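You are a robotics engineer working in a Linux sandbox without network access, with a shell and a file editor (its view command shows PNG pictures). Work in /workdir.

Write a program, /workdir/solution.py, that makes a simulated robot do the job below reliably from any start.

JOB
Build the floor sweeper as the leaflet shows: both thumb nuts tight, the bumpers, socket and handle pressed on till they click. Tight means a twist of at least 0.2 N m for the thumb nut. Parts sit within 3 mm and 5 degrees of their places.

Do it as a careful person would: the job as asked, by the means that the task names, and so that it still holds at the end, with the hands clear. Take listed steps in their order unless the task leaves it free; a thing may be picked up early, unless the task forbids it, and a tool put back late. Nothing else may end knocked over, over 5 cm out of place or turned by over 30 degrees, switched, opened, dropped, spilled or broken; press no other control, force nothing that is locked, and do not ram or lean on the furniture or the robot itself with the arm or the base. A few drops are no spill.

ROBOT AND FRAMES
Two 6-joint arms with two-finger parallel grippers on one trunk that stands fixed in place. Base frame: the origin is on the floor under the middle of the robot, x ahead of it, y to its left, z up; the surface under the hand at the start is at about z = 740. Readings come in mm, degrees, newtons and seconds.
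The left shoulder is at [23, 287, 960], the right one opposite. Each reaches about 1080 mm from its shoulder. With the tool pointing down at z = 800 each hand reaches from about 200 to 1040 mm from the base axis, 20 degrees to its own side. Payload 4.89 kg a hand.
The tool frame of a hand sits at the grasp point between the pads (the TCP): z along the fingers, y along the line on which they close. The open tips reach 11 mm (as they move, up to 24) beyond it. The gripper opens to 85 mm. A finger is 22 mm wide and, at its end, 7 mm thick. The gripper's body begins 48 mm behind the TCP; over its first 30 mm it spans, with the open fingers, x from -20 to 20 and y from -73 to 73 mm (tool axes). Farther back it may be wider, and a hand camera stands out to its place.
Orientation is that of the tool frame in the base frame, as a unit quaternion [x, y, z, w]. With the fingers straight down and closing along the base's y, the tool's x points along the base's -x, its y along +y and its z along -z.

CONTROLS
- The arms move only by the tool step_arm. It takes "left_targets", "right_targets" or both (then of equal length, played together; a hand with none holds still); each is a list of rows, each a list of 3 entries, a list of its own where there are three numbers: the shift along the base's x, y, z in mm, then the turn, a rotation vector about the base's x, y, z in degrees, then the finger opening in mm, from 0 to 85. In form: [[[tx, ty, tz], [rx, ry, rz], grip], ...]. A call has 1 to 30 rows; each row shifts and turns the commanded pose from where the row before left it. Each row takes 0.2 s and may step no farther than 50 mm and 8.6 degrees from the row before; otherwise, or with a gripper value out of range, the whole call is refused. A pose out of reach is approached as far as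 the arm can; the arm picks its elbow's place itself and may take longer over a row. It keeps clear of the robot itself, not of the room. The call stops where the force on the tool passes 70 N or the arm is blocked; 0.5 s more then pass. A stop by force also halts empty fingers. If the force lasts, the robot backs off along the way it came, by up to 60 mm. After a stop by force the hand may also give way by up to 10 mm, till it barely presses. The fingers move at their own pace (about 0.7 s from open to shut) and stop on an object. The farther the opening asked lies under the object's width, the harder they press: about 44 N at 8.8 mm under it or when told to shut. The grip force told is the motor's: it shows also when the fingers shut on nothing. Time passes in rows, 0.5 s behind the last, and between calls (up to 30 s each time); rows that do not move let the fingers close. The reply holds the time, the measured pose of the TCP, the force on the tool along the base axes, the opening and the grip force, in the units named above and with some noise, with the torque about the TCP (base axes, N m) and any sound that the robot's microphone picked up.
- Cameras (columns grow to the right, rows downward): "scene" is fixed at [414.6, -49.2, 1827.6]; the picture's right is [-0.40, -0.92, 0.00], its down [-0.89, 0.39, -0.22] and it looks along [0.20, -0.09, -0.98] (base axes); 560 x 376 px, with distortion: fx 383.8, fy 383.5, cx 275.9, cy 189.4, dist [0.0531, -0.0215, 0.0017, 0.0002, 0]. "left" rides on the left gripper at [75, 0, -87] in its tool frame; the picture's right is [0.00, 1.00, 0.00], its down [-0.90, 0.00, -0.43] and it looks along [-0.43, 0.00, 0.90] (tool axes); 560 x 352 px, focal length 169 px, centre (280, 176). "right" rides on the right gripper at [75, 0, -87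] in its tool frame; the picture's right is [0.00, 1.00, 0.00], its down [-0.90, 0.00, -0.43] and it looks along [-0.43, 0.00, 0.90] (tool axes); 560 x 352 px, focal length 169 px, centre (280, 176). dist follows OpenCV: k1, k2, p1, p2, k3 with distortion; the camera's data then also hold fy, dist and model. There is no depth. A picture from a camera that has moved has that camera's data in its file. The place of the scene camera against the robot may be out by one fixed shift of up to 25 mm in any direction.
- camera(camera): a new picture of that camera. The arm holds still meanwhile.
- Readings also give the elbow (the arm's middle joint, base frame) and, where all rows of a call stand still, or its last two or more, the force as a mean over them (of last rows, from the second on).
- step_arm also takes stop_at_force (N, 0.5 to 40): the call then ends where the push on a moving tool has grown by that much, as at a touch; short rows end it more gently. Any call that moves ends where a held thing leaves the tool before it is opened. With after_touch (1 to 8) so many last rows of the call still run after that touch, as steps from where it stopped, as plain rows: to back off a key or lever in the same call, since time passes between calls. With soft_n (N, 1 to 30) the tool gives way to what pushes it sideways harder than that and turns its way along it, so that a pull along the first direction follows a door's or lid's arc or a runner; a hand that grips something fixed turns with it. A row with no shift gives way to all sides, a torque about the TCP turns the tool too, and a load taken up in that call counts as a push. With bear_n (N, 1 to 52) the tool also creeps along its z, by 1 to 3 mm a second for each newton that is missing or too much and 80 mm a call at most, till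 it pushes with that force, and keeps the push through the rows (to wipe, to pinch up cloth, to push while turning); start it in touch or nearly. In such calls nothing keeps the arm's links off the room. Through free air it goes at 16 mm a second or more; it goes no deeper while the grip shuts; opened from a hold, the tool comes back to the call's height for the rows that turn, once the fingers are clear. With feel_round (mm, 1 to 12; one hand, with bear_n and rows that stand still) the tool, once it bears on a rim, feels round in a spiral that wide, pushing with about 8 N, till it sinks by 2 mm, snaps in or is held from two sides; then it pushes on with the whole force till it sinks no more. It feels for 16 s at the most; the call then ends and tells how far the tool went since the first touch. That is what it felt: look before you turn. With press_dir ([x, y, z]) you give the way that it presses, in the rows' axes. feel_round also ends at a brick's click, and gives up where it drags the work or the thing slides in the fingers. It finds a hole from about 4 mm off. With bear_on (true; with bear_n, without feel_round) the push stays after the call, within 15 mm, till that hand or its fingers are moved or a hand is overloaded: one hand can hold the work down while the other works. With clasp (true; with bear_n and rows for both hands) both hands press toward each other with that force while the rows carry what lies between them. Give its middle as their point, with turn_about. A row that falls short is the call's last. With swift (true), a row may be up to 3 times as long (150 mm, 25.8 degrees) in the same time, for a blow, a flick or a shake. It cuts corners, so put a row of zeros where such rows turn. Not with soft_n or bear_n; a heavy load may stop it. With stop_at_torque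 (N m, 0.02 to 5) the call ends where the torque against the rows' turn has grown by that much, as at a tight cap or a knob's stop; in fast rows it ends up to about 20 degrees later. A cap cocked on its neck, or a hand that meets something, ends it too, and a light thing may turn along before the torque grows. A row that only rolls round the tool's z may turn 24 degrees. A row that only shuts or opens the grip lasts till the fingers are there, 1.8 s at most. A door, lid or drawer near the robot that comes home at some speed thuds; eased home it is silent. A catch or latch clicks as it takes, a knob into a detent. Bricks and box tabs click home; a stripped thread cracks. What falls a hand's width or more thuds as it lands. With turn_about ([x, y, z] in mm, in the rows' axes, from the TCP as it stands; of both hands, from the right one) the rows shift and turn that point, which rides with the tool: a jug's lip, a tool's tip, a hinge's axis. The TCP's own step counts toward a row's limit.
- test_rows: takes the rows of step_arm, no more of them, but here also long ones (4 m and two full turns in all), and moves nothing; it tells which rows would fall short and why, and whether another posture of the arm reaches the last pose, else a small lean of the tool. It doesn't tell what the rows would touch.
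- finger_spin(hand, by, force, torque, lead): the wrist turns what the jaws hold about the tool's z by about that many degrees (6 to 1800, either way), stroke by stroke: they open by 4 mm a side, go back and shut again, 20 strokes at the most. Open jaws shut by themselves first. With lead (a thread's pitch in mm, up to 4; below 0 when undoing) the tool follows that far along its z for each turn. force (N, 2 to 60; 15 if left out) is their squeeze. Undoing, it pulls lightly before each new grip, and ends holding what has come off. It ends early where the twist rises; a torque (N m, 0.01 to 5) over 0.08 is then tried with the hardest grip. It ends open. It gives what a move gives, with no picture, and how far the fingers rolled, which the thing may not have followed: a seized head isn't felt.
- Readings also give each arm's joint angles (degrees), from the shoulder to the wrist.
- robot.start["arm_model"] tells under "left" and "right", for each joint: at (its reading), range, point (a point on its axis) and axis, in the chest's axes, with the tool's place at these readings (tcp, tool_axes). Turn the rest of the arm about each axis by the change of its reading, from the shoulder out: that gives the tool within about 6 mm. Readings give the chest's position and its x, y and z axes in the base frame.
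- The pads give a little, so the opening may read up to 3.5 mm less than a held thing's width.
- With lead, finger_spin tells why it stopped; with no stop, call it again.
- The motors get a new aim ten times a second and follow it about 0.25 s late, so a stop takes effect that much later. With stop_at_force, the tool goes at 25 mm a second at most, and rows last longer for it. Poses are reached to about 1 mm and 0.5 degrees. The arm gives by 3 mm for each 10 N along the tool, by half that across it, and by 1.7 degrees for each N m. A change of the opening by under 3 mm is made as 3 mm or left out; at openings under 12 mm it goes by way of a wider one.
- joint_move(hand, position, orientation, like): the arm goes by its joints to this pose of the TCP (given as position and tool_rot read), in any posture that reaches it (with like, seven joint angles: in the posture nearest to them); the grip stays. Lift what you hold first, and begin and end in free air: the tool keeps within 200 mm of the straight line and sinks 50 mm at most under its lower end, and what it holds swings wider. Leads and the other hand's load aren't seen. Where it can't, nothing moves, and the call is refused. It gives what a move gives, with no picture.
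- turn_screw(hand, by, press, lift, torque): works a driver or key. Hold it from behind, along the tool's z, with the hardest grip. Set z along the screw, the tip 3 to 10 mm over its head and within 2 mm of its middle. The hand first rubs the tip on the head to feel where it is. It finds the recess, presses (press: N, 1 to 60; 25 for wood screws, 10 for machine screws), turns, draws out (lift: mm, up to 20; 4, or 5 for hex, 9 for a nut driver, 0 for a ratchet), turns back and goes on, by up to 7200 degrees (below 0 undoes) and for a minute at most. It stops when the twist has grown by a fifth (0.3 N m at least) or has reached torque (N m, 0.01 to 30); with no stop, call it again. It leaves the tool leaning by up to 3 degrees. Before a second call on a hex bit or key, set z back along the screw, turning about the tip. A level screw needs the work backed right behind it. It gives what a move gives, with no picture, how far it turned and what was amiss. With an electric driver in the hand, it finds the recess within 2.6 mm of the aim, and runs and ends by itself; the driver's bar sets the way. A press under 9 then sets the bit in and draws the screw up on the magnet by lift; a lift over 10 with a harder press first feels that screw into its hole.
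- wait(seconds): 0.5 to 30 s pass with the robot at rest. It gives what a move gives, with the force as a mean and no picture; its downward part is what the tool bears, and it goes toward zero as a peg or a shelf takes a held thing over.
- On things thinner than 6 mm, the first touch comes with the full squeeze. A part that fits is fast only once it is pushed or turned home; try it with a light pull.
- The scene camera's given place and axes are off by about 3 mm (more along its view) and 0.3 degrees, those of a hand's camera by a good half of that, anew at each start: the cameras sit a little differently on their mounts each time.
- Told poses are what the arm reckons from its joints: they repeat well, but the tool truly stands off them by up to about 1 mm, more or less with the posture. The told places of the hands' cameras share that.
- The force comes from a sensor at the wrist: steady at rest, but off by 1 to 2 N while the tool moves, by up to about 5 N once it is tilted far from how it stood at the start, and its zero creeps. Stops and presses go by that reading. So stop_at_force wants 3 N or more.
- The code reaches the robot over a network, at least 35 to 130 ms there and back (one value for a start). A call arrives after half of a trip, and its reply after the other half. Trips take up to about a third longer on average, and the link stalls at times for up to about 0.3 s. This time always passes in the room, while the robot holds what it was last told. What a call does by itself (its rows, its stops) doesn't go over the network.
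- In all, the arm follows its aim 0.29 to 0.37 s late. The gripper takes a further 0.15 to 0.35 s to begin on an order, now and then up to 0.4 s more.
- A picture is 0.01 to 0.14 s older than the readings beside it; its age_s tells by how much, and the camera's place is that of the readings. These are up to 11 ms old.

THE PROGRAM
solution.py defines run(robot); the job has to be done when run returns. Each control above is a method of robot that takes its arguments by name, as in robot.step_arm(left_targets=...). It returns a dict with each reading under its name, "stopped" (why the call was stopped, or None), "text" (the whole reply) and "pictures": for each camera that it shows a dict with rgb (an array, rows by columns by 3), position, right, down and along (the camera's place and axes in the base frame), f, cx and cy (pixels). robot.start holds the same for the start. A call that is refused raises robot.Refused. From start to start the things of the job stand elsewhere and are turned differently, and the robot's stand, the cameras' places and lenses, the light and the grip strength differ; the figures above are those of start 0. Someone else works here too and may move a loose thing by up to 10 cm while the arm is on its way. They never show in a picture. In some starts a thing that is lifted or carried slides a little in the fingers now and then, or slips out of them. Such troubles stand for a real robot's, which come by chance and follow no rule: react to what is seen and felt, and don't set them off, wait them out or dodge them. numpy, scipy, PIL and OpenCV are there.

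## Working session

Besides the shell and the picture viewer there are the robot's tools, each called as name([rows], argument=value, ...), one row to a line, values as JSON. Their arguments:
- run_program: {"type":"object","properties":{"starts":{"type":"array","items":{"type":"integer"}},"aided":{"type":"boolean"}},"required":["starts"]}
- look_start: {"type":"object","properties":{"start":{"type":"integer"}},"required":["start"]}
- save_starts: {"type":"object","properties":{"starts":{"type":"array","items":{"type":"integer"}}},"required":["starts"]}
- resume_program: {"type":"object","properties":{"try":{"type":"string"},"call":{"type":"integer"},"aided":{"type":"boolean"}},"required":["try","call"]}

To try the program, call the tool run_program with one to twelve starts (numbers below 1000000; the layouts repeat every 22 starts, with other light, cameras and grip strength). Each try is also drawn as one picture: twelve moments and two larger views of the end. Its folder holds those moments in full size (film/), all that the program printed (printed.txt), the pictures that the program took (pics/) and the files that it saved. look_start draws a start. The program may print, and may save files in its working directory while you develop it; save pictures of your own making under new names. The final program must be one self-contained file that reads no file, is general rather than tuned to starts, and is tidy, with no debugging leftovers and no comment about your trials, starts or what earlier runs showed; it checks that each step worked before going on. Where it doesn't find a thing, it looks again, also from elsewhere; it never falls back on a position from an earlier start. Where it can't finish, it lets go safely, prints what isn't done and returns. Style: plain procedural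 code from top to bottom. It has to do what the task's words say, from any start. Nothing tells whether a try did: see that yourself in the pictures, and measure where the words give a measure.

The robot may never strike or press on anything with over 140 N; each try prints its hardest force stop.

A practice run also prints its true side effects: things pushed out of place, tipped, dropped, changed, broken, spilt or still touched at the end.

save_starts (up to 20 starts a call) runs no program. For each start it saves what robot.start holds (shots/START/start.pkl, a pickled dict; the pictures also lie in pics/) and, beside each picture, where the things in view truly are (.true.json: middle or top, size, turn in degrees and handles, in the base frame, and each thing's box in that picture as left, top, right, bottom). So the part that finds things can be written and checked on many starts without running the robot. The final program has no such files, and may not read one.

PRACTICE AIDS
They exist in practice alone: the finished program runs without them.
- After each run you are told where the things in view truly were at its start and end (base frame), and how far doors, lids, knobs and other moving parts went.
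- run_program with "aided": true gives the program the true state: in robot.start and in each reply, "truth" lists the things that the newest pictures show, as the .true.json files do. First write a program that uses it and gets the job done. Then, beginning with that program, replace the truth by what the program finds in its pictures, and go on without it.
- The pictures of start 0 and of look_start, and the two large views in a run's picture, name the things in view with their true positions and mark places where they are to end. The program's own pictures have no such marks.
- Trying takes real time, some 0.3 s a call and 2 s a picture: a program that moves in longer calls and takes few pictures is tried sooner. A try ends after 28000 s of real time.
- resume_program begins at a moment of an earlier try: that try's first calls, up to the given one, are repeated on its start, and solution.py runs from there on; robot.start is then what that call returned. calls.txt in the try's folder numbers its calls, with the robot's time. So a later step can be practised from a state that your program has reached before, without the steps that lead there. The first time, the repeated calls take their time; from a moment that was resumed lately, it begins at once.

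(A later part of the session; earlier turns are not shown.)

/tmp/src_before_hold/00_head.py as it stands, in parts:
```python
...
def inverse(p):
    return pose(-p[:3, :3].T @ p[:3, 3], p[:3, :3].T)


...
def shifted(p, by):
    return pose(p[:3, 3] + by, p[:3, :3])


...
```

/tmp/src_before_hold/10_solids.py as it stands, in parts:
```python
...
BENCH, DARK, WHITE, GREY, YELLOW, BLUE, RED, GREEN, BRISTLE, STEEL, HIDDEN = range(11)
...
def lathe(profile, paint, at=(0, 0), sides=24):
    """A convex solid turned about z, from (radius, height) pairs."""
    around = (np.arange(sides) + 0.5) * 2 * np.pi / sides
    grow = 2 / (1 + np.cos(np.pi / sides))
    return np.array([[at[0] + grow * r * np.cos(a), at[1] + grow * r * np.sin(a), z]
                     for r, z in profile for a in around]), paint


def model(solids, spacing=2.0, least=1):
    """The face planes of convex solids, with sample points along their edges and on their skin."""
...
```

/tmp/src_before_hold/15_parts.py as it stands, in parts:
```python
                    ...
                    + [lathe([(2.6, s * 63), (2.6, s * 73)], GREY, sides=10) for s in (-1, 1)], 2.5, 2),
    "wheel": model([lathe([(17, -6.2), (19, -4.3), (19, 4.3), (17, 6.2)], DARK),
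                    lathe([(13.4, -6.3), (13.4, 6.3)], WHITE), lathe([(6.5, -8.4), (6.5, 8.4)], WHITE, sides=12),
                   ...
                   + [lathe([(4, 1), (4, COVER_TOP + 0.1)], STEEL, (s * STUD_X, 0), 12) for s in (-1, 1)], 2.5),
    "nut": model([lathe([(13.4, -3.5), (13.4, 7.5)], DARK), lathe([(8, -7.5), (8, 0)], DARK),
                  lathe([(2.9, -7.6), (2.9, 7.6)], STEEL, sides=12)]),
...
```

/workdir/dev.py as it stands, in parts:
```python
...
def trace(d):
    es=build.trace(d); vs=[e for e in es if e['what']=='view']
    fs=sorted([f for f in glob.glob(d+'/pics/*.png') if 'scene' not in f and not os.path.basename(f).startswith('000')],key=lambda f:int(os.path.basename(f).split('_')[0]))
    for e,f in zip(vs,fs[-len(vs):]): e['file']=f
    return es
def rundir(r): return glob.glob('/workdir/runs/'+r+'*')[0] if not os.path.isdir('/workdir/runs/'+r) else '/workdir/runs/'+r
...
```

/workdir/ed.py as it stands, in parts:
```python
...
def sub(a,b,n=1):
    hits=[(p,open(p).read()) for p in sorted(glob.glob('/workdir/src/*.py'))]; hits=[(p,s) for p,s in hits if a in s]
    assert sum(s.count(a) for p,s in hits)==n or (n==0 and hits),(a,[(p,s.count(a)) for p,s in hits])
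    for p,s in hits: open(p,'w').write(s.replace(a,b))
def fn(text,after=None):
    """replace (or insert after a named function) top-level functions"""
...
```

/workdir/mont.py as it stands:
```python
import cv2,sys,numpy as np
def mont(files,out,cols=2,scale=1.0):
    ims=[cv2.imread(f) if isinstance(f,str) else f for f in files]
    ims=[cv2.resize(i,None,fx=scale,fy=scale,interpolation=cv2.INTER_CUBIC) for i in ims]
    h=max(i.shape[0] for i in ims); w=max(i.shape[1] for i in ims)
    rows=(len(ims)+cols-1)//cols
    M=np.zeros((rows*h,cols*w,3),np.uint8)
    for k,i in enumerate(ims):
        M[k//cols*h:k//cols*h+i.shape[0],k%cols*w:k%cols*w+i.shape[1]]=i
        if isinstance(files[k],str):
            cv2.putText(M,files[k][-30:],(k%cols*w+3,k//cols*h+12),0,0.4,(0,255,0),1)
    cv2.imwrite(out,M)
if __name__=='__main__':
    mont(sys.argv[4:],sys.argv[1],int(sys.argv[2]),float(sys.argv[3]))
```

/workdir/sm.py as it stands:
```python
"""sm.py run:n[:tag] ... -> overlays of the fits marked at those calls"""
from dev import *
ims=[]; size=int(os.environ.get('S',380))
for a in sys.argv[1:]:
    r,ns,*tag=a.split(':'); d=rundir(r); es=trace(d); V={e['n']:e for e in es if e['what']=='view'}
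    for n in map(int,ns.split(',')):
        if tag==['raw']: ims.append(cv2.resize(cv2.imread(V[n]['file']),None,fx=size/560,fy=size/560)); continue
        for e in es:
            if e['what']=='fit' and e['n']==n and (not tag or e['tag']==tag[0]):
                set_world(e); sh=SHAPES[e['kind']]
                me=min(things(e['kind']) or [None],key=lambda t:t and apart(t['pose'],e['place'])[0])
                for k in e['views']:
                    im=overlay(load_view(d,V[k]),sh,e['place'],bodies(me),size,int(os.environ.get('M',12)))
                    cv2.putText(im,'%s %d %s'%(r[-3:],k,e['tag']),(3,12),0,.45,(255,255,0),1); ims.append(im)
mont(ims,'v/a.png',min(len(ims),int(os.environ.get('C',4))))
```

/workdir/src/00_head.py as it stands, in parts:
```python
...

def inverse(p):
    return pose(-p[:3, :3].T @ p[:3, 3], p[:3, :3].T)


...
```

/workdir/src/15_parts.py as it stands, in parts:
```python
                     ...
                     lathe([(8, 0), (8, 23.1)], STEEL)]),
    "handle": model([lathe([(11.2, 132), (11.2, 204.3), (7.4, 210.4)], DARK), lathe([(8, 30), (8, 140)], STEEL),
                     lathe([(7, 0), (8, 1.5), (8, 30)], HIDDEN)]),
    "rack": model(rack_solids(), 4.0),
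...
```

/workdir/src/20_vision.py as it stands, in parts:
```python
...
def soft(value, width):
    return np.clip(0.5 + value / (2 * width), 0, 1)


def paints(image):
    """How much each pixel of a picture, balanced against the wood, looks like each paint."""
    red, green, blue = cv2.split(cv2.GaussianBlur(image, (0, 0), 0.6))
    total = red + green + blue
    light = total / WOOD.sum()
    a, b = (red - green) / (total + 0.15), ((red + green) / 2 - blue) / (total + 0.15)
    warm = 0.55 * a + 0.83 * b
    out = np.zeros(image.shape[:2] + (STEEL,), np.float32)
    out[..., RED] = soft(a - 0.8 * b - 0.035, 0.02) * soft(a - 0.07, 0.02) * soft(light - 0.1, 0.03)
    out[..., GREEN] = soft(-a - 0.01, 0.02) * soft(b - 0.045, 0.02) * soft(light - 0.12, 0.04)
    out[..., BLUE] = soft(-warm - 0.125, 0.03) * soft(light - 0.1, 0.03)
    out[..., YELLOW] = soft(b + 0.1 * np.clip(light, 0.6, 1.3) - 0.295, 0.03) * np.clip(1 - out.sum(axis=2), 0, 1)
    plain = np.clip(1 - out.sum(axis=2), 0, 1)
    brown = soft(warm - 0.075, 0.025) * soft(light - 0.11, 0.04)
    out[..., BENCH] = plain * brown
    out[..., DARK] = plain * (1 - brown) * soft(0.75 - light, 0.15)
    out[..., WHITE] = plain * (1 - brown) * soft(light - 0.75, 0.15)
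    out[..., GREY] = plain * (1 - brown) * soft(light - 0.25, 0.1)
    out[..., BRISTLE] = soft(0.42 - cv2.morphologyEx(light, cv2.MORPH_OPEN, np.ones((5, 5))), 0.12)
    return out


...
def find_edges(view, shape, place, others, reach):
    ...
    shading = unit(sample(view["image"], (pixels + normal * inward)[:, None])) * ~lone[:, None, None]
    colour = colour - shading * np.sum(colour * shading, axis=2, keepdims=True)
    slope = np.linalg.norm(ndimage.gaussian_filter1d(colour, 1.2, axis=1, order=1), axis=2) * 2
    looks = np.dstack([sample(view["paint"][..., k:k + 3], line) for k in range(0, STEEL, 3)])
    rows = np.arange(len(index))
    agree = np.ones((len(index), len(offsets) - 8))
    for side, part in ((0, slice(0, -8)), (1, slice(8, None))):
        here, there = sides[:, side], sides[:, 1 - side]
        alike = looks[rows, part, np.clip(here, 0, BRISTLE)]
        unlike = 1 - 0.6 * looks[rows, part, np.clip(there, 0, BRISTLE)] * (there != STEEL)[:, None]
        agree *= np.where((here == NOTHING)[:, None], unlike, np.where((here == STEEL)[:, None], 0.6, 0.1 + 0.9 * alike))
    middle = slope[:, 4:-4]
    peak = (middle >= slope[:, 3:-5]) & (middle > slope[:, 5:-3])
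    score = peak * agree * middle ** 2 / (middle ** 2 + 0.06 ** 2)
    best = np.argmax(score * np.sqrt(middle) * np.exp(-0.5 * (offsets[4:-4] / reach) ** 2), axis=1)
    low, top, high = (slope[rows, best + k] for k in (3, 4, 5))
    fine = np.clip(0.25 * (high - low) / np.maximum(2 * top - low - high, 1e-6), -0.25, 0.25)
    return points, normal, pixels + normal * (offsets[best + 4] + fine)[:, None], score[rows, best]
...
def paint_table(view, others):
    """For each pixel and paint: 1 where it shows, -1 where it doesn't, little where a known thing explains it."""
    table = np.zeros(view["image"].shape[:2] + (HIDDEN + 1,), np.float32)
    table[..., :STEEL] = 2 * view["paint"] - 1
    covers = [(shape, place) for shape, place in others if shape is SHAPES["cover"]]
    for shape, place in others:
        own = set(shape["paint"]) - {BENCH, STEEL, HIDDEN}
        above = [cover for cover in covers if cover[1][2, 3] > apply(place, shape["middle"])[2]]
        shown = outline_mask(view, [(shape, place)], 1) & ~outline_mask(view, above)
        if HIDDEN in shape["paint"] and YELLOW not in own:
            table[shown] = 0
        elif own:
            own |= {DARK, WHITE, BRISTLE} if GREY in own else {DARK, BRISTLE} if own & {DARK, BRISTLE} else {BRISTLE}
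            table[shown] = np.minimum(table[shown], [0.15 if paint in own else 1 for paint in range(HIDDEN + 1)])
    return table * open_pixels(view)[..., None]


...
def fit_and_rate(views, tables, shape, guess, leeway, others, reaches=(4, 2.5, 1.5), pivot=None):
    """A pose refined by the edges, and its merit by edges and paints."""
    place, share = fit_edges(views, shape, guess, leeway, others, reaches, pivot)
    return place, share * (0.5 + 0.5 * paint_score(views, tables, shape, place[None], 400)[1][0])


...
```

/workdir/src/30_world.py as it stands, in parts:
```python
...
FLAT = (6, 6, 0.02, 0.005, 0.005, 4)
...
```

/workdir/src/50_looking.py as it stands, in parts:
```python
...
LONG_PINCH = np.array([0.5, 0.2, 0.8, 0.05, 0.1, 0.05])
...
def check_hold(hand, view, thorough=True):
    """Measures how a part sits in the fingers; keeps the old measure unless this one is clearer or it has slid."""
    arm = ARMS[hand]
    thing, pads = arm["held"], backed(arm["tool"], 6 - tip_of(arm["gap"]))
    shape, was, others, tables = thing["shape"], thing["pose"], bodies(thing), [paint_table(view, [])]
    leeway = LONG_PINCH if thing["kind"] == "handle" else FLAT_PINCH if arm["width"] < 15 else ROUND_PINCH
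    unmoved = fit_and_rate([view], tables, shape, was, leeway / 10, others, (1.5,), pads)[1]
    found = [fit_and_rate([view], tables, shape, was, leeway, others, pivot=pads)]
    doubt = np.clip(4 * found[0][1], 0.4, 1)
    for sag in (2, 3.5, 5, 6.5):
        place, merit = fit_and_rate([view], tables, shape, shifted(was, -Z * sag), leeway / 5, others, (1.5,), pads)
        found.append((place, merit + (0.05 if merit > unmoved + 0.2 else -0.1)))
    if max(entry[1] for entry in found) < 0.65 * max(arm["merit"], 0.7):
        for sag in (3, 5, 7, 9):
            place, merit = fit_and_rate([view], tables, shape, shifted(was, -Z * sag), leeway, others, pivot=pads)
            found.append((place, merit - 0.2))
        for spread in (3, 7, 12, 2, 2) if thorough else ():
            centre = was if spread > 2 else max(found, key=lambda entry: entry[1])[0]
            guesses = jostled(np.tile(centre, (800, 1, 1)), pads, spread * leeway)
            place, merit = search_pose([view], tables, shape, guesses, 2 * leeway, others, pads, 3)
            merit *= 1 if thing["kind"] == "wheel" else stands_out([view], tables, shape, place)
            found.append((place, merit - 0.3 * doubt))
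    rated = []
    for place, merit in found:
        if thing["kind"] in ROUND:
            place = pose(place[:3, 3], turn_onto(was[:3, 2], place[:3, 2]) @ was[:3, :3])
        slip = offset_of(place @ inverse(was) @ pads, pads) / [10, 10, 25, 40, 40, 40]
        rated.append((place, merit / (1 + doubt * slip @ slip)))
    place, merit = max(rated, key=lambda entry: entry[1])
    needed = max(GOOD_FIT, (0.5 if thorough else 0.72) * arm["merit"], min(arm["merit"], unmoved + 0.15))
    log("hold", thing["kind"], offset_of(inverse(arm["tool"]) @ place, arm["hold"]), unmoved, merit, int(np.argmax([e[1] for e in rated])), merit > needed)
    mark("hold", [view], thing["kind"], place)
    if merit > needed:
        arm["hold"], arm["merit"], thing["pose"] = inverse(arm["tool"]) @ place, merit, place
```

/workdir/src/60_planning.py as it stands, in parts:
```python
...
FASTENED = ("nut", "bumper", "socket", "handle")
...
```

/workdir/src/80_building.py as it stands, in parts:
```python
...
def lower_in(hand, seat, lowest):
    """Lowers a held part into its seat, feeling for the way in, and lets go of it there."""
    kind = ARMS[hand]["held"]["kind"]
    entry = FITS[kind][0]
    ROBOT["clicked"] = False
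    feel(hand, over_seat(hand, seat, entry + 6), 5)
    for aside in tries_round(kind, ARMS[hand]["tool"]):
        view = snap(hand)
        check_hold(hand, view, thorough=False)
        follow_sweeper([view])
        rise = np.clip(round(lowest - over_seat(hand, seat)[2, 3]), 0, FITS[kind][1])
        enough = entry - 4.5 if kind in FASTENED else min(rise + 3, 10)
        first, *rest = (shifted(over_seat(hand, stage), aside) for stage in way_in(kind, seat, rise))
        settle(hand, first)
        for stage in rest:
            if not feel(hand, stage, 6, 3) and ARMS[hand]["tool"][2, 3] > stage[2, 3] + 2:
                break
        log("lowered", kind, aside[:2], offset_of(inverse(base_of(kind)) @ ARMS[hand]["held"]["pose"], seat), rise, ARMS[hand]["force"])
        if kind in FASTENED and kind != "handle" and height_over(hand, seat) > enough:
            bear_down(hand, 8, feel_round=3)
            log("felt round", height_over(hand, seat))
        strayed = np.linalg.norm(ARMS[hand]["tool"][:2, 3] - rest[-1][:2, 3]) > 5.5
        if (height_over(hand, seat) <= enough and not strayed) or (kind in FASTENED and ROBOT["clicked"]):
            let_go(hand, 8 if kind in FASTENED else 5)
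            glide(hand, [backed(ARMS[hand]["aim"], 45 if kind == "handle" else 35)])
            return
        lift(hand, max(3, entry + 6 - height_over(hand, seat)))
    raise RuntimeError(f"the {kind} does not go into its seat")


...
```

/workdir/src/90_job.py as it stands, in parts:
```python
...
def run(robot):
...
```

```bash
cd /workdir && python3 - <<'E'
from dev import *
for r in ('020_start64','020_start63','020_start61'):
    es=build.trace(rundir(r)); T=[(e['n'],t) for e in es for t in e.get('truth') or [] if 'handle' in t['name'] and 'socket' not in t['name']]
    last=None
    for n,t in T:
        k=(t['centre'][2],t['size'])
        if k!=last: print(r,n,t['name'],t['centre'],t['size'],t.get('foot_top_z'),t.get('tilt'))
        last=k
E
W=140 ./lg 020_start64 636 644 all | grep step; W=170 ./lg 020_start64 725 731 all | grep step;  S=400 C=3 python3 sm.py 020_start64:636,644,646,738,740,744:raw
```

```text
[637 1702s] . step right 2 36.40 p (812.50 -260.10 979.90) F (-0.50 0.00 0.00) T (-0.02 -0.07 -0.02) gap 36.30 0.10 
[638 1704s] . step right 7 36.40 {'stop_at_force': 6} p (812.50 -260.10 947.90) F (-0.10 0.00 0.50) T (-0.02 -0.01 -0.01) gap 36.30 0.10 
[639 1705s] . step right 2 36.40 p (812.40 -260.10 947.90) F (-0.10 0.00 0.70) T (-0.02 0.01 -0.01) gap 36.30 0.10 
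[640 1706s] . step right 2 36.40 p (811.60 -260.90 947.70) F (0.00 0.30 0.40) T (-0.08 0.01 0.00) gap 36.30 0.10 
[641 1708s] . step right 2 36.40 p (811.60 -260.80 947.70) F (-0.10 0.20 0.60) T (-0.05 0.00 -0.01) gap 36.30 0.10 
[642 1709s] . step right 3 0.00 p (812.30 -261.40 947.90) F (-0.30 0.30 0.40) T (-0.08 -0.03 -0.03) gap 22.90 42.90 
[643 1711s] . step right 3 0.00 p (812.00 -260.60 977.10) F (-0.30 0.80 -1.70) T (-0.14 -0.03 -0.03) gap 22.90 43.10 
[725 1804s] . step right 11 0.00 {'stop_at_force': 6} p (482.00 79.70 1027.80) F (1.70 2.60 -2.30) T (0.02 -0.17 -0.05) gap 22.90 42.50 stopped in row 3 (right hand): TOU
[726 1806s] . step right 3 30.40 p (480.70 78.70 1028.60) F (-0.10 0.70 0.00) T (-0.12 -0.01 -0.02) gap 30.70 0.20 
[727 1807s] . step right 3 30.40 p (480.40 78.20 1074.30) F (0.00 0.50 -0.50) T (-0.11 -0.01 -0.04) gap 30.70 0.00 
[728 1809s] . step right 4 0.00 p (486.10 80.90 1052.30) F (-0.40 0.30 1.00) T (-0.07 -0.06 -0.02) gap 0.00 34.10 
[729 1811s] . step right 10 0.00 {'stop_at_force': 4} p (485.90 80.90 1041.40) F (-0.70 0.20 1.80) T (-0.05 -0.10 -0.02) gap 0.00 34.80 stopped in row 7 (right hand): TOU
[730 1812s] . step right 4 0.00 {'bear_n': 15, 'press_dir': [0, 0, -1]} p (486.20 81.40 1041.30) F (-1.30 -0.50 13.60) T (-0.08 -0.06 -0.01) gap 0.00 33.00 
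[731 1814s] . step right 3 0.00 p (485.90 81.20 1080.10) F (0.00 0.30 -0.50) T (-0.09 -0.01 -0.05) gap 0.00 34.40 
```

View /workdir/v/a.png

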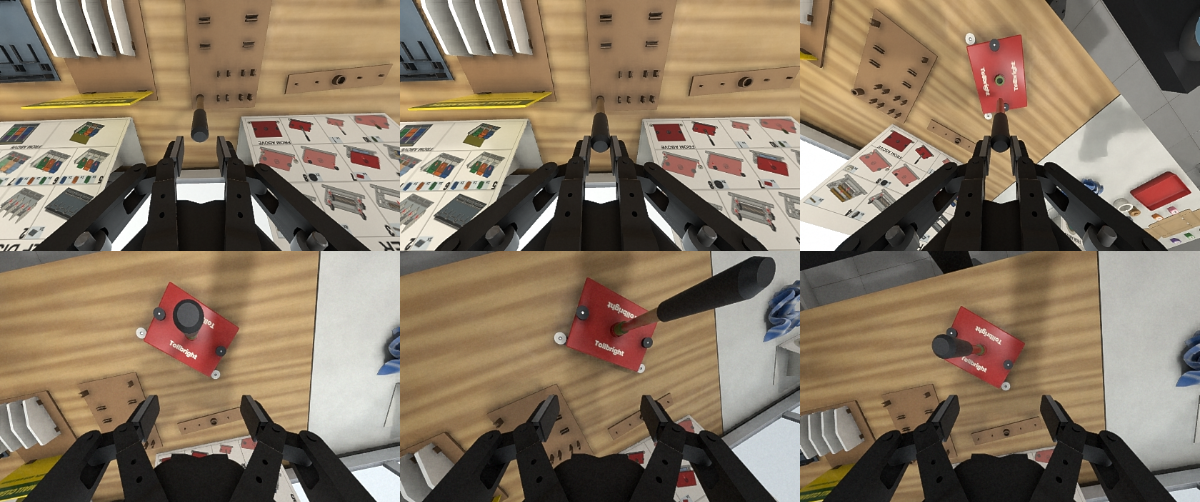

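```bash
cd /workdir && for r in 61 63 57; do grep -B1 "touch handle" runs/020_start$r/log.txt | cut -c1-130; done; python3 - <<'E'
from dev import *
for r in ('020_start64','020_start63'):
    es=build.trace(rundir(r)); print({t['name'] for e in es for t in e.get('truth') or []})
    T=[(e['n'],t) for e in es for t in e.get('truth') or [] if t['size'][2]>150 and t['size'][0]<40]
    last=None
    for n,t in T:
        k=(t['centre'][2],t['size'])
        if k!=last and (n<680 or n>715): print(r,n,t['name'],t['centre'],t['size'],t.get('foot_top_z'),t.get('tilt'))
        last=k
E
grep -n "def lift" -A14 src/40_arms.py
```

```text
[702 1904s]    . step right 10 0.00 {'stop_at_force': 4} p (642.10 -55.40 1042.90) F (-0.10 -0.60 1.20) T (0.08 0.04 0.07) gap 0.0
[702 1904s] touch handle 1.87 [ 0.  0. -1.]
[618 1661s]    . step right 10 0.00 {'stop_at_force': 4} p (646.80 61.20 1041.90) F (0.60 -0.50 0.80) T (0.02 0.09 0.03) gap 0.00 
[618 1661s] touch handle 0.87 [ 0.  0. -1.]
[672 1836s]    . step right 10 0.00 {'stop_at_force': 4} p (553.70 65.10 1042.40) F (-0.40 -0.20 1.20) T (0.06 -0.01 0.01) gap 0.0
[672 1836s] touch handle 1.37 [ 0.  0. -1.]
{'handle socket', 'brush comb', 'sweeper chassis', 'sweeper cover', 'corner bumper', 'dust pan', 'thumb nut', 'brush roller', 'drive wheel'}
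{'handle socket', 'brush comb', 'sweeper chassis', 'sweeper cover', 'corner bumper', 'dust pan', 'thumb nut', 'brush roller', 'drive wheel'}
241:def lift(hand, height):
242-    glide(hand, [shifted(ARMS[hand]["aim"], Z * height)])
243-
244-
245-def bear_down(hand, force, **options):
246-    send(hand, [ARMS[hand]["aim"]] * 4, bear_n=force, press_dir=[0, 0, -1], **options)
247-
248-
249-def backed(tool, distance):
250-    return shifted(tool, -distance * tool[:3, 2])
251-
252-
253-def raised(hand, tool, height):
254-    """A pose lifted till the fingers and their load are that high, and drawn in as far as the reach demands."""
255-    arm = ARMS[hand]
```

```bash
cd /workdir && python3 - <<'E'
from dev import *
es=build.trace(rundir('020_start64')); st=[e for e in es if e['what']=='state'][-1]
print([ (t['kind'],np.linalg.svd(t['pose'][:3,:3])[1].round(4).tolist()) for t in st['things'] if t['kind'] in('cover','chassis')])
E
cat > /tmp/p.py <<'E'
import sys; sys.path.insert(0,'/workdir')
from ed import *
fn('''def inverse(p):
    return np.linalg.inv(p)
''')
sub('''        for sag in (3, 5, 7, 9):
            place, merit = fit_and_rate([view], tables, shape, shifted(was, -Z * sag), leeway, others, pivot=pads)
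            found.append((place, merit - 0.2))
''','''        for sag in range(3, 34 if long else 10, 2):
            place, merit = fit_and_rate([view], tables, shape, shifted(was, -Z * sag), leeway, others, pivot=pads)
            found.append((place, merit - (0.05 if long else 0.2)))
''')
sub('''    leeway = LONG_PINCH if thing["kind"] == "handle" else FLAT''','''    long = thing["kind"] == "handle"
    leeway = LONG_PINCH if long else FLAT''')
sub('''/ [10, 10, 25, 40, 40, 40]''','''/ [10, 10, 100 if long else 25, 40, 40, 40]''')
sub('''        enough = entry - 4.5 if kind in FASTENED else min(rise + 3, 10)''','''        enough = entry - (6 if kind == "nut" else 4.5) if kind in FASTENED else min(rise + 3, 10)''')
E
python3 /tmp/p.py; sed -i 's/np\.linalg\.inv(\([a-z]*s\))/inverse(\1)/g' src/*.py; grep -n "linalg.inv" src/*.py; cat t13.py; cat t9.py | head -30
```

```text
[('chassis', [1.0336, 0.973, 0.8829]), ('cover', [1.0385, 0.9692, 0.8673])]
src/00_head.py:56:    return np.linalg.inv(p)
"""t13.py kinds runs: replay refind, take and hold fits"""
from t9 import *
def one(d):
    out=[]; es=trace(d); V={e['n']:e for e in es if e['what']=='view'}; F=[e for e in es if e['what']=='fit']; cur=None; got=[]
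    dev.log=lambda *a: got.append(a)
    for h in HANDS: ARMS[h]['held']=None
    for i,e in enumerate(F):
        kind=e['kind']
        if kind not in kinds or e['tag'] in ('follow','under'): continue
        set_world(e); views=[load_view(d,V[k]) for k in e['views']]; v=views[-1]; truth=V[e['views'][-1]]['truth']
        th=min(things(kind),key=lambda t:apart(t['pose'],e['place'])[0]); arm=ARMS[v['hand']]
        if e['tag']=='refind':
            ok=refind(th,views); cur=th['pose']; out.append('%s %d %s refind %s %s'%(d[5:],e['n'],kind,err(kind,cur,truth),np.round(got[-1][4],2))); fresh=None; lifted=True
        elif e['tag']=='take':
            th['pose']=cur; p,m=fit_and_rate([v],[paint_table(v,[])],th['shape'],cur,(.7,.7,.4,.6,.6,.6),bodies(th),(3,2,1.5))
            if m>.2: cur=p
            out.append('     %d take %s m %.2f'%(e['n'],err(kind,cur,truth),m)); fresh=True; cnt=0
        elif e['tag']=='hold':
            cnt+=1
            if cnt>4: continue
            arm.update(tool=v['tool'],gap=v['gap'],held=th,width=v['gap']+.4)
            if fresh: arm.update(hold=inverse(v['tool'])@shifted(cur,Z*30*lifted),merit=0.); fresh=False; lifted=False
            th['pose']=v['tool']@arm['hold']; e0=err(kind,th['pose'],truth); t0=time.time()
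            check_hold(v['hand'],v,cnt<3); cur=th['pose']; g=got[-1]
            out.append('     %d hold %s  %.2f %.2f %d %s'%(e['n'],e0,g[3],g[4],g[5],'-> '+err(kind,cur,truth)+' %s'%g[2].round(1) if g[6] else ''))
    return out
if __name__=='__main__':
    with mp.Pool(2) as P:
        for o in P.imap(one,[d for p in pat for d in sorted(glob.glob('runs/'+p))]):
            for s in o: print(' '.join(s.split()))
"""t9.py kinds [runs-glob] : redo refind + take fits offline, compare with truth"""
from dev import *
import multiprocessing as mp
def log(*a): pass
import dev; dev.log=log
kinds=sys.argv[1].split(','); pat=sys.argv[2:] or ['009_*','010_*']
def err(kind,place,truth):
    sh=SHAPES[kind]; m=apply(place,sh['middle'])
    ts=[t for t in truth or [] if NAMES.get(t['name'])==kind]
    if not ts: return 'no truth'
    t=min(ts,key=lambda t:np.linalg.norm(m-t['centre']))
    d=(m-t['centre']); ax=place[:3,2] if kind in ROUND else place[:3,0]
    u=unit(ax*[1,1,0]); tilt=np.degrees(np.arccos(abs(place[2,2])))
    return '%5.1f %5.1f %5.1f tilt %4.1f/%d'%(d@u,d@np.cross(Z,u),d[2],tilt,t['tilt'])
def one(d):
    out=[]; es=trace(d); V={e['n']:e for e in es if e['what']=='view'}; F=[e for e in es if e['what']=='fit']
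    for i,e in enumerate(F):
        if e['tag']=='refind' and e['kind'] in kinds:
            set_world(e); kind=e['kind']; views=[load_view(d,V[k]) for k in e['views']]
            th=min(things(kind),key=lambda t:apart(t['pose'],e['place'])[0]); got=[]
            dev.log=lambda *a: got.append(a)
            t0=time.time(); ok=refind(th,views); t0=time.time()-t0
            truth=V[e['views'][-1]]['truth']
            s='%s %d %s %s | %s | %s %.1fs'%(os.path.basename(d),e['n'],kind,'ok' if ok else 'NO',err(kind,th['pose'],truth),np.round(got[-1][4],2),t0)
            if i+1<len(F) and F[i+1]['tag']=='take':
                v=load_view(d,V[F[i+1]['n']]); p,m=last_look(th,v,[]) if 'last_look' in globals() else fit_and_rate([v],[paint_table(v,[])],th['shape'],th['pose'],(.7,.7,.4,.6,.6,.6),bodies(th),(3,2,1.5))
                s+=' | take %s m %.2f'%(err(kind,p,truth),m)
            out.append(s)
    return out
if __name__=='__main__':
```

```bash
cd /workdir && time python3 t13.py handle '020*' '016*' | sed 's/no truth//g' | awk '/refind/{if (s) print s; s=$1" "$2; n=0; next} {n++; if (n<=4) s=s" |"$2" "$3" "$4" "$5" "$6" "$7" "$8" "$9" "$10" "$11} END{print s}' | tr -s ' ' | grep hold | cut -c1-200
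```

```text
020_start55 727 |take m 0.36 |hold 0.39 0.42 0 -> [-0.2 -0.2 -0.4 0. -0. |hold 0.22 0.24 0 |hold 0.24 0.31 0 
020_start57 649 |take m 0.36 |hold 0.39 0.43 0 -> [-0.2 -0.1 -0.4 -0. 0. |hold 0.24 0.29 0 |hold 0.21 0.21 0 
020_start59 605 |take m 0.32 |hold 0.32 0.35 0 -> [-0.1 -0.1 -0.1 0. -0. |hold 0.29 0.30 0 |hold 0.17 0.19 0 
020_start61 681 |take m 0.44 |hold 0.43 0.42 0 -> [ 0.1 0.1 0. -0. |hold 0.35 0.35 0 |hold 0.26 0.26 0 
020_start63 595 |take m 0.38 |hold 0.56 0.60 0 -> [-0. -0. -0.3 -0. 0. |hold 0.49 0.50 0 |hold 0.38 0.38 0 
020_start64 633 |take m 0.38 |hold 0.11 0.38 16 -> [ 0.3 0.2 25.2 -0. |hold 0.19 0.23 0 |hold 0.21 0.22 0 
020_start66 661 |take m 0.46 |hold 0.43 0.53 0 -> [-0.3 -0. -0.7 0. 0. |hold 0.29 0.32 0 |hold 0.26 0.26 0 
020_start74 666 |take m 0.58 |hold 0.70 0.72 0 -> [-0.1 -0. -0.2 0. 0. |hold 0.42 0.46 0 |hold 0.36 0.47 0 
020_start87 873 |take m 0.33 |hold 0.47 0.50 0 -> [-0.1 0.1 -0.2 -0. 0. |hold 0.23 0.31 0 |hold 0.24 0.31 0 
016_start45 624 |take m 0.44 |hold 0.43 0.55 0 -> [-0.2 0.1 -0.8 -0. 0. |hold 0.45 0.47 0 |hold 0.29 0.29 0 
016_start46 592 |take -0.4 -0.1 0.2 tilt 0.1/0 m 0.41 |hold -0.4 -0.1 0.2 tilt 0.1/0 0.44 0.42 0 -> |hold 0.0 -1.0 -0.1 tilt 0.3/0 0.30 0.34 0 |hold -0.1 -0.6 0.5 tilt 0.3/0 0.33 0.39 0 
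016_start47 618 |take m 0.45 |hold 0.44 0.47 0 -> [-0.1 -0.1 -0.3 0. 0. |hold 0.32 0.33 0 |hold 0.21 0.21 0 
016_start48 610 |take m 0.36 |hold 0.37 0.44 0 -> [-0.1 -0.1 -0.4 0. 0. |hold 0.28 0.28 0 |hold 0.19 0.25 0 
016_start49 577 |take m 0.38 |hold 0.37 0.47 0 -> [-0.4 -0.1 -1.1 0. 0. |hold 0.34 0.37 0 |hold 0.28 0.28 0 
016_start50 657 |take m 0.45 |hold 0.50 0.51 0 -> [ 0.1 -0.1 0.1 0. |hold 0.41 0.42 0 |hold 0.40 0.40 0 
016_start51 635 |take m 0.40 |hold 0.42 0.44 0 -> [-0. 0.2 -0.2 -0. 0. |hold 0.35 0.39 0 |hold 0.18 0.23 0 
016_start53 662 |take -0.4 -1.0 0.2 tilt 0.1/0 m 0.39 |hold 0.5 -0.5 0.2 tilt 0.1/0 0.47 0.49 0 -> |hold 0.3 -0.8 1.6 tilt 0.4/0 0.25 0.29 5 |hold -0.1 -0.1 1.1 tilt 0.6/0 0.21 0.32 0 
016_start54 621 |take m 0.33 |hold 0.39 0.41 0 -> [-0.2 -0.1 -0.4 0. 0. |hold 0.26 0.29 0 |hold 0.20 0.25 0 
016_start58 600 |take m 0.32 |hold 0.28 0.43 0 -> [-0.3 0. -0.8 -0. 0. |hold 0.24 0.26 0 |hold 0.21 0.23 0 
real	0m53.905s
user	1m41.970s
sys	0m2.150s
```

```bash
cd /workdir && grep -h "handle" runs/020_start59/log.txt | grep "refind\|take\|hold" | cut -c1-30 | tr '\n' ' '; grep -h "handle" runs/020_start55/log.txt | grep "refind\|take\|hold" | cut -c1-30 | tr '\n' ' '; cat sm.py | head -20
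```

```text
[605 1710s] refind handle [ 85 [607 1715s] take handle [-0.08 [615 1725s] hold handle [-0.09 [617 1730s] hold handle [-0.06 [620 1735s] hold handle [ 0.06 [727 1933s] refind handle [ 76 [729 1938s] take handle [-0.04 [737 1948s] hold handle [-0.17 [739 1952s] hold handle [-0.01 [742 1956s] hold handle [ 0.14 """sm.py run:n[:tag] ... -> overlays of the fits marked at those calls"""
from dev import *
ims=[]; size=int(os.environ.get('S',380))
for a in sys.argv[1:]:
    r,ns,*tag=a.split(':'); d=rundir(r); es=trace(d); V={e['n']:e for e in es if e['what']=='view'}
    for n in map(int,ns.split(',')):
        if tag==['raw']: ims.append(cv2.resize(cv2.imread(V[n]['file']),None,fx=size/560,fy=size/560)); continue
        for e in es:
            if e['what']=='fit' and e['n']==n and (not tag or e['tag']==tag[0]):
                set_world(e); sh=SHAPES[e['kind']]
                me=min(things(e['kind']) or [None],key=lambda t:t and apart(t['pose'],e['place'])[0])
                for k in e['views']:
                    im=overlay(load_view(d,V[k]),sh,e['place'],bodies(me),size,int(os.environ.get('M',12)))
                    cv2.putText(im,'%s %d %s'%(r[-3:],k,e['tag']),(3,12),0,.45,(255,255,0),1); ims.append(im)
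mont(ims,'v/a.png',min(len(ims),int(os.environ.get('C',4))))
```

```bash
cd /workdir && S=330 C=5 M=14 python3 sm.py 020_start59:607,615,617,620:hold 020_start59:607:take 020_start55:737,739,742:hold 020_start55:727
```

```text
(no output)
```

View /workdir/v/a.png

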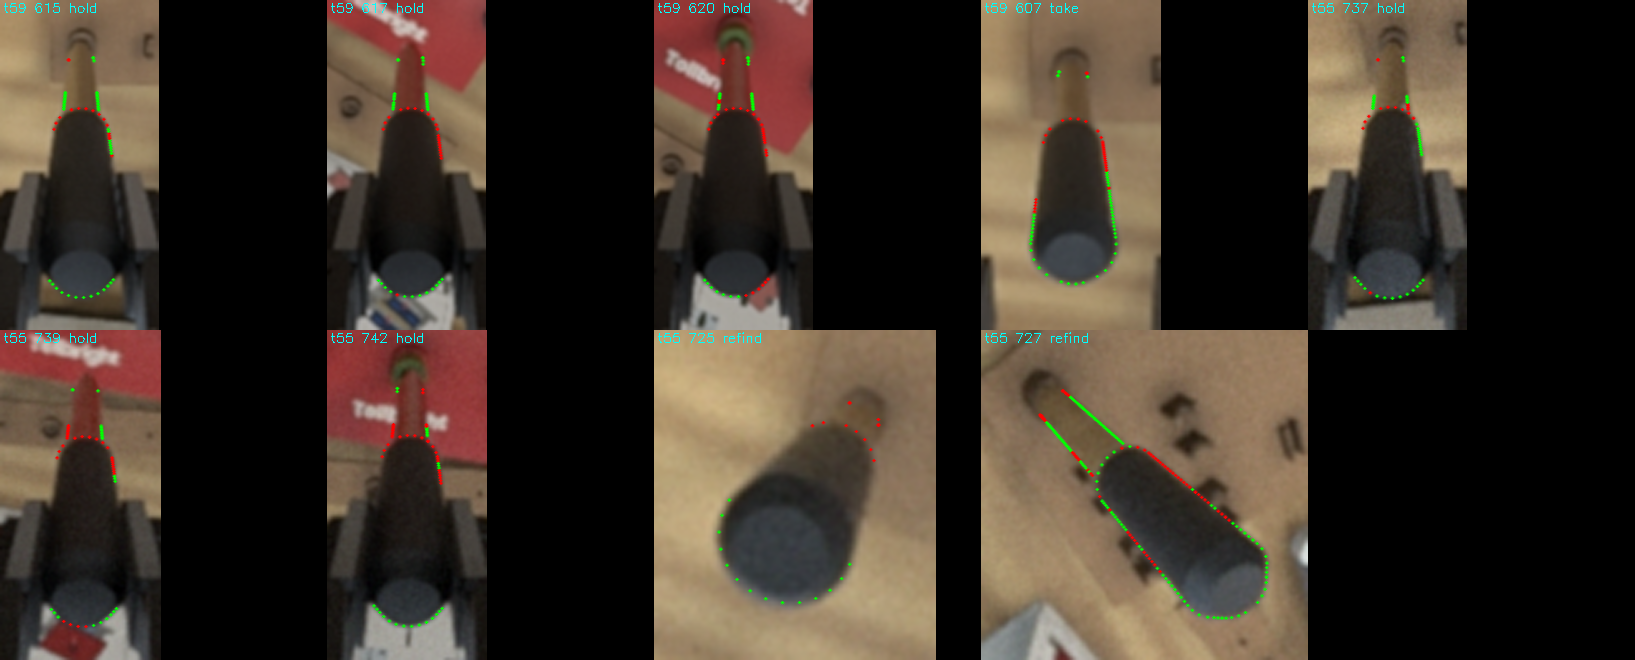

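```bash
cd /workdir && cat > /tmp/p.py <<'E'
import sys; sys.path.insert(0,'/workdir')
from ed import *
sub('''    "handle": model([lathe([(11.2, 132), (11.2, 204.3), (7.4, 210.4)], DARK), lathe([(8, 30), (8, 140)], STEEL),
                     lathe([(7, 0), (8, 1.5), (8, 30)], HIDDEN)]),''','''    "handle": model([lathe([(11.2, 132), (11.2, 204.3), (7.4, 210.4)], BRISTLE), lathe([(8, 30), (8, 140)], STEEL),
                     lathe([(7, 0), (8, 1.5), (8, 30)], HIDDEN)]),''')
E
python3 /tmp/p.py; python3 t13.py handle '020*' '016*' | sed 's/no truth//g' | awk '/refind/{if (s) print s; s=$1" "$2" "$(NF-1)" "$NF; n=0; next} {n++; if (n<=4) s=s" |"$3" "$4" "$5" "$6" "$7" "$8" "$9" "$10} END{print s}' | tr -s ' ' | grep '|' | grep -v tilt| cut -c1-200; head -12 src/10_solids.py
```

```text
020_start55 727 [0.31 0.36] |m 0.37 |0.48 0.53 0 -> [-0.1 -0.2 -0.2 0. |0.64 0.67 0 -> [-0.2 -0.1 0.2 0. |0.65 0.79 0 -> [-0. -0.1 0.6 0.
020_start57 649 [0.27 0.36] |m 0.52 |0.63 0.59 0 -> [-0.2 -0.1 -0.2 0. |0.61 0.78 0 -> [ 0. 0. 0.8 |0.75 0.76 0 
020_start59 605 [0.55 0.55] |m 0.46 |0.62 0.66 0 -> [ 0.1 -0. 0.3 |0.77 0.85 0 -> [-0.1 0.1 0.6 -0. |0.74 0.78 0 
020_start61 681 [0.47 0.55] |m 0.53 |0.63 0.64 0 -> [ 0.1 0.1 -0.2 |0.84 0.86 0 -> [-0. 0. 0.3 -0. |0.83 0.87 0 -> [-0. 0.2 0.3 -0.
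020_start63 595 0.7 ] |m 0.72 |0.81 0.84 0 -> [-0. -0.1 -0.2 0. |0.85 0.89 0 -> [ 0. 0.2 0. |0.83 0.84 0 
020_start64 633 [0.5 0.59] |m 0.64 |0.15 0.69 16 -> [ 0.1 0.1 25.3 |0.74 0.90 0 -> [ 0.2 0.2 0.6 |0.85 0.90 0 
020_start66 661 [0.36 0.44] |m 0.49 |0.59 0.63 0 -> [-0.2 -0.1 -0.3 0. |0.67 0.69 0 -> [-0.2 -0.1 0.1 0. |0.66 0.68 0 
020_start74 666 [0.52 0.63] |m 0.74 |0.78 0.82 0 -> [-0.1 0. -0.2 -0. |0.74 0.81 0 |0.65 0.82 0 -> [0.3 0. 0.6 0.
020_start87 873 [0.41 0.41] |m 0.56 |0.68 0.68 0 -> [-0.1 0. -0.1 0. |0.58 0.86 1 -> [-0. -0. 1.9 0. |0.73 0.82 0 
016_start45 624 [0.5 0.58] |m 0.56 |0.56 0.62 0 -> [-0.3 0. -0.4 -0. |0.81 0.82 0 -> [-0.1 -0.1 0.1 0. |0.75 0.76 0 
016_start47 618 [0.45 0.54] |m 0.53 |0.60 0.59 0 -> [-0. -0. -0.1 0. |0.82 0.86 0 -> [-0.1 -0.1 0.3 0. |0.61 0.63 0 
016_start48 610 [0.51 0.61] |m 0.48 |0.59 0.63 0 -> [-0.1 -0.2 -0.5 0. |0.59 0.88 1 -> [-0. -0. 2. 0. |0.73 0.85 0 
016_start49 577 [0.41 0.47] |m 0.60 |0.52 0.57 0 -> [-0.3 -0.1 -0.4 0. |0.82 0.85 0 -> [-0.2 0. 0.3 0. |0.74 0.77 0 
016_start50 657 [0.38 0.44] |m 0.51 |0.63 0.62 0 -> [ 0.1 -0.1 0.1 |0.71 0.73 0 -> [ 0. -0.1 0.1 |0.82 0.85 0 -> [ 0.1 0. 0.1
016_start51 635 [0.47 0.55] |m 0.47 |0.48 0.50 0 -> [-0.3 0.2 -0.3 -0. |0.67 0.80 0 -> [-0. 0. 0.6 0. |0.64 0.77 0 
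016_start54 621 [0.3 0.38] |m 0.44 |0.56 0.60 0 -> [-0.1 -0.2 -0.2 0. |0.57 0.63 0 -> [ 0. -0.2 0.4 |0.58 0.71 0 -> [ 0. 0.1 0.6
016_start58 600 [0.46 0.46] |m 0.59 |0.50 0.60 0 -> [-0.3 -0. -0.4 -0. |0.81 0.84 0 -> [-0.1 -0. 0.3 -0. |0.80 0.82 0 
# ---------------------------------------------------------------- solid models

BENCH, DARK, WHITE, GREY, YELLOW, BLUE, RED, GREEN, BRISTLE, STEEL, HIDDEN = range(11)
NOTHING = -1


def box(xs, ys, zs, paint):
    return np.array(list(itertools.product(xs, ys, zs)), float), paint


def lathe(profile, paint, at=(0, 0), sides=24):
    """A convex solid turned about z, from (radius, height) pairs."""
```

```bash
cd /workdir && cat flt.py; cat > t22.py <<'E'
"""t22.py kinds runs: summary statistics of replayed refind/take/hold fits"""
import sys,re,subprocess,numpy as np
out=subprocess.run(['python3','t13.py']+sys.argv[1:],capture_output=True,text=True); print(out.stderr[-500:],end='')
open('/tmp/t13.out','w').write(out.stdout)
R={}
for l in out.stdout.splitlines():
    w=l.replace('[',' ').replace(']',' ').replace('no truth','nan nan nan tilt 0/0').split()
    if 'refind' in w: k=w[2]; i=w.index('refind'); R.setdefault((k,'refind'),[]).append([*map(float,w[i+1:i+4]),float(w[-1])])
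    elif 'take' in w: R.setdefault((k,'take'),[]).append([*map(float,w[2:5]),float(w[-1])])
    elif 'hold' in w:
        e=w[w.index('->')+1:][:3] if '->' in w else w[2:5]
        R.setdefault((k,'hold'),[]).append([*map(float,e),float(w[8])])
for k,v in R.items():
    v=np.array(v); e=np.linalg.norm(v[:,:3],axis=1); e=e[np.isfinite(e)]
    print(k,len(v),'err pct50/90',np.percentile(e,[50,90]).round(2) if len(e) else '','n>2.5:',int((e>2.5).sum()),'merit 5/25/50',np.percentile(v[:,3],[5,25,50]).round(2))
E
time python3 t22.py nut,wheel '020*'; cp /tmp/t13.out /tmp/t13.base
cat > /tmp/p.py <<'E'
import sys; sys.path.insert(0,'/workdir')
from ed import *
sub('BRISTLE, STEEL, HIDDEN = range(11)','BRISTLE, RUBBER, STEEL, HIDDEN = range(12)')
sub('(7.4, 210.4)], BRISTLE)','(7.4, 210.4)], RUBBER)')
sub('''np.ones((5, 5))), 0.12)
''','''np.ones((5, 5))), 0.12)
    out[..., RUBBER] = np.maximum(out[..., DARK], soft(0.38 - light, 0.1) * (1 - out[..., RED]))
''')
sub('np.clip(here, 0, BRISTLE)','np.clip(here, 0, RUBBER)')
sub('np.clip(there, 0, BRISTLE)','np.clip(there, 0, RUBBER)')
sub('''            own |= {DARK, WHITE, BRISTLE} if GREY in own else {DARK, BRISTLE} if own & {DARK, BRISTLE} else {BRISTLE}
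''','''            own |= {DARK, WHITE} if GREY in own else {DARK} if own & {BRISTLE, RUBBER} else set()
            own |= {BRISTLE, RUBBER}
''')
E
python3 /tmp/p.py;  python3 t22.py handle '020_start5*' '020_start6[136]' '016*'
```

```text
import sys,re,numpy as np
head='';n=0
for l in sys.stdin:
    if 'refind' in l: head=' '.join(l.split()[:3])
    m=re.findall(r'(\S+) (\S+) (\S+) tilt (\S+)/(\d+)',l)
    if not m: continue
    n+=1; e=np.array(m[-1],float); t=min(e[4],180-e[4])
    if np.linalg.norm(e[:3])>2.3 or (('nut' in head or 'bumper' in head) and abs(e[3]-t)>6): print(head,'|',l.strip()[:170])
print(n,'fits')
('wheel', 'refind') 63 err pct50/90 [0.84 1.99] n>2.5: 6 merit 5/25/50 [0.08 0.75 0.82]
('wheel', 'take') 90 err pct50/90 [0.81 1.25] n>2.5: 0 merit 5/25/50 [0.39 0.49 0.68]
('wheel', 'hold') 221 err pct50/90 [0.94 1.59] n>2.5: 6 merit 5/25/50 [0.42 0.6  0.73]
('nut', 'refind') 42 err pct50/90 [  0.9  597.94] n>2.5: 15 merit 5/25/50 [0.02 0.18 0.85]
('nut', 'take') 28 err pct50/90 [0.74 1.1 ] n>2.5: 1 merit 5/25/50 [0.55 0.7  0.74]
('nut', 'hold') 72 err pct50/90 [0.76 1.39] n>2.5: 3 merit 5/25/50 [0.39 0.5  0.54]
('handle', 'refind') 16 err pct50/90 [0.57 0.64] n>2.5: 0 merit 5/25/50 [0.73 0.85 0.86]
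('handle', 'take') 16 err pct50/90 [0.62 0.79] n>2.5: 0 merit 5/25/50 [0.58 0.66 0.7 ]
('handle', 'hold') 48 err pct50/90 [0.89 1.11] n>2.5: 0 merit 5/25/50 [0.68 0.74 0.79]
real	1m48.594s
user	3m12.415s
sys	0m3.594s
```

```bash
cd /workdir && cp src/15_parts.py /tmp/15.bak && cat > /tmp/p.py <<'E'
import sys; sys.path.insert(0,'/workdir')
from ed import *
sub('(17, 6.2)], DARK)','(17, 6.2)], RUBBER)')
sub('(13.4, 7.5)], DARK), lathe([(8, -7.5), (8, 0)], DARK)','(13.4, 7.5)], RUBBER), lathe([(8, -7.5), (8, 0)], RUBBER)')
E
python3 /tmp/p.py;  python3 t22.py nut,wheel '020*'; python3 flt.py < /tmp/t13.base | grep -v start62 | cut -c1-150; python3 flt.py < /tmp/t13.out | grep -v start62| cut -c1-150; python3 t21.py | tail -7 | tr -s ' ' | cut -c1-170
```

```text
('wheel', 'refind') 63 err pct50/90 [0.86 2.26] n>2.5: 6 merit 5/25/50 [0.06 0.7  0.81]
('wheel', 'take') 90 err pct50/90 [0.78 1.3 ] n>2.5: 0 merit 5/25/50 [0.4  0.5  0.68]
('wheel', 'hold') 221 err pct50/90 [0.95 1.6 ] n>2.5: 7 merit 5/25/50 [0.38 0.65 0.74]
('nut', 'refind') 42 err pct50/90 [  0.9  597.94] n>2.5: 14 merit 5/25/50 [0.03 0.17 0.9 ]
('nut', 'take') 28 err pct50/90 [0.73 1.19] n>2.5: 0 merit 5/25/50 [0.56 0.83 0.87]
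('nut', 'hold') 72 err pct50/90 [0.87 1.5 ] n>2.5: 0 merit 5/25/50 [0.55 0.66 0.71]
020_start56 181 wheel | 194 hold 2.8 -0.2 -1.1 tilt 40.9/120 0.23 0.53 0 -> 2.8 -0.1 -0.4 tilt 39.4/120 [-0.7 -0. -0.3 0.4 1.5 -0.2]
020_start56 248 wheel | 020_start56 248 wheel refind -6.4 -122.1 -7.0 tilt 2.5/157 [0. 0.]
020_start57 105 wheel | 020_start57 105 wheel refind -5.7 -37.1 -2.0 tilt 34.4/74 [0.07 0.08]
020_start60 477 nut | 020_start60 477 nut refind -42.3 -37.0 0.6 tilt 0.0/0 [0. 0.]
020_start61 123 wheel | 020_start61 123 wheel refind 54.1 15.1 -2.0 tilt 43.1/111 [0. 0.]
020_start61 218 wheel | 246 hold 0.0 -1.3 1.1 tilt 89.1/6 0.50 0.90 2 -> 0.0 -1.3 -2.4 tilt 89.1/6 [ 0. 0. 3.5 -0. 0. -0. ]
020_start61 218 wheel | 249 hold 0.5 -1.8 -2.6 tilt 89.3/6 0.00 0.39 1
020_start64 446 nut | 020_start64 446 nut refind -3.1 0.7 2.5 tilt 48.3/46 [0.62 0.62]
020_start64 446 nut | 450 take -3.0 0.8 2.7 tilt 48.4/46 m 0.59
020_start64 446 nut | 457 hold -3.0 -0.2 2.7 tilt 48.4/46 0.20 0.38 0 -> -2.8 -0.2 3.4 tilt 46.5/46 [-0.6 0. -0.3 0.1 1.8 0. ]
020_start64 446 nut | 459 hold 0.2 -0.6 4.1 tilt 1.3/0 0.36 0.37 0
020_start64 446 nut | 462 hold 0.2 -0.1 4.7 tilt 1.1/0 0.32 0.38 0
020_start66 99 wheel | 020_start66 99 wheel refind -74.2 1.3 24.6 tilt 25.8/75 [0.12 0.13]
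020_start74 83 wheel | 105 hold -1.1 -0.2 3.3 tilt 89.5/10 0.38 0.43 0
020_start74 228 wheel | 259 hold -0.5 2.0 2.5 tilt 81.7/18 0.66 0.73 0
020_start74 228 wheel | 263 hold 0.2 0.9 3.0 tilt 89.6/26 0.59 0.66 0
020_start87 360 wheel | 020_start87 360 wheel refind 148.6 171.0 5.7 tilt 84.6/90 [0.1 0.1]
020_start87 466 wheel | 020_start87 466 wheel refind 62.4 64.3 0.1 tilt 31.0/75 [0. 0.]
516 fits
020_start56 181 wheel | 194 hold 2.7 -0.2 -1.1 tilt 41.0/120 0.35 0.74 0 -> 2.9 -0.2 -0.4 tilt 39.4/120 [-0.6 -0. -0.4 0.4 1.5 -0.2]
020_start56 248 wheel | 020_start56 248 wheel refind -6.4 -122.1 -7.0 tilt 2.5/157 [0. 0.]
020_start57 105 wheel | 020_start57 105 wheel refind -5.7 -37.1 -2.0 tilt 34.4/74 [0.06 0.06]
020_start60 477 nut | 020_start60 477 nut refind -42.3 -37.0 0.6 tilt 0.0/0 [0.01 0.01]
020_start61 123 wheel | 020_start61 123 wheel refind 54.1 15.1 -2.0 tilt 43.1/111 [0. 0.]
020_start61 218 wheel | 246 hold -0.1 -1.3 1.1 tilt 89.2/6 0.47 0.86 2 -> -0.1 -1.3 -2.4 tilt 89.2/6 [-0. 0. 3.5 -0. 0. -0. ]
020_start61 218 wheel | 249 hold 0.4 -1.7 -2.6 tilt 89.5/6 0.00 0.41 1
020_start61 263 wheel | 290 hold -0.9 -1.1 -0.1 tilt 82.9/8 0.66 0.92 1 -> -0.9 -1.2 -2.1 tilt 82.9/8 [-0.4 0.3 1.9 -0. -0. 0. ]
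020_start66 99 wheel | 020_start66 99 wheel refind -74.2 1.3 24.6 tilt 25.8/75 [0.14 0.14]
020_start74 83 wheel | 105 hold -1.0 -0.1 3.2 tilt 89.5/10 0.39 0.46 1
020_start74 111 wheel | 020_start74 111 wheel refind 0.9 0.7 2.1 tilt 88.3/0 [0.46 0.46]
020_start74 228 wheel | 259 hold -0.5 2.0 2.5 tilt 81.7/18 0.67 0.73 0
020_start74 228 wheel | 263 hold 0.2 0.9 3.0 tilt 89.6/26 0.58 0.62 0
020_start87 360 wheel | 020_start87 360 wheel refind 148.6 171.0 5.7 tilt 84.6/90 [0.11 0.11]
020_start87 466 wheel | 020_start87 466 wheel refind 62.4 64.3 0.1 tilt 31.0/75 [0. 0.]
516 fits
[583.83 58.66 766.6 ] -176.70190946861817
[497.8 53.42 790.1 ]
[580.22 58.55 766.39] -177.3247500054466 0.6657044234381986
[578.17 58.55 766.67] -177.1255524412484 0.6896142505597229
[510.21 32.37 796.33] [0.93 0.38 0.03] 0.22748170109718757 1.0 (array([-33.31]), array([-0.23]))
[510.36 32.47 796.35] [0.92 0.38 0.04] 0.21188588653045257 1.0 (array([-41.32]), array([-0.31]))
[array([316., 40., 756.]), array([514. , 34. , 798.6]), array([316., 0., 756.]), array([ 320., -156., 756.]), array([ 316., -130., 756.])] [array([338., -32., 798.]), arrTraceback (most recent call last):
  File "/workdir/t21.py", line 17, in <module>
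    cv2.imwrite('v/a.png',mont([overlay(v,t['shape'],p,others,300) for v in vs]+[cv2.resize(classimg(v),(480,300)) for v in vs],2) if 0 else np.vstack([np.hstack([cv2.resize(overlay(v,t['shape'],p,others,300),(300,300)),cv2.resize(classimg(v),(480,300))]) for v in vs]))
                                                                                                                                                                                                                                       ~~~~~~~~^^^
  File "/workdir/dev.py", line 12, in classimg
    def classimg(v): return np.clip(v['paint']@PAL,0,255).astype('u1')
                                    ~~~~~~~~~~^~~~
ValueError: matmul: Input operand 1 has a mismatch in its core dimension 0, with gufunc signature (n?,k),(k,m?)->(n?,m?) (size 9 is different from 10)
```

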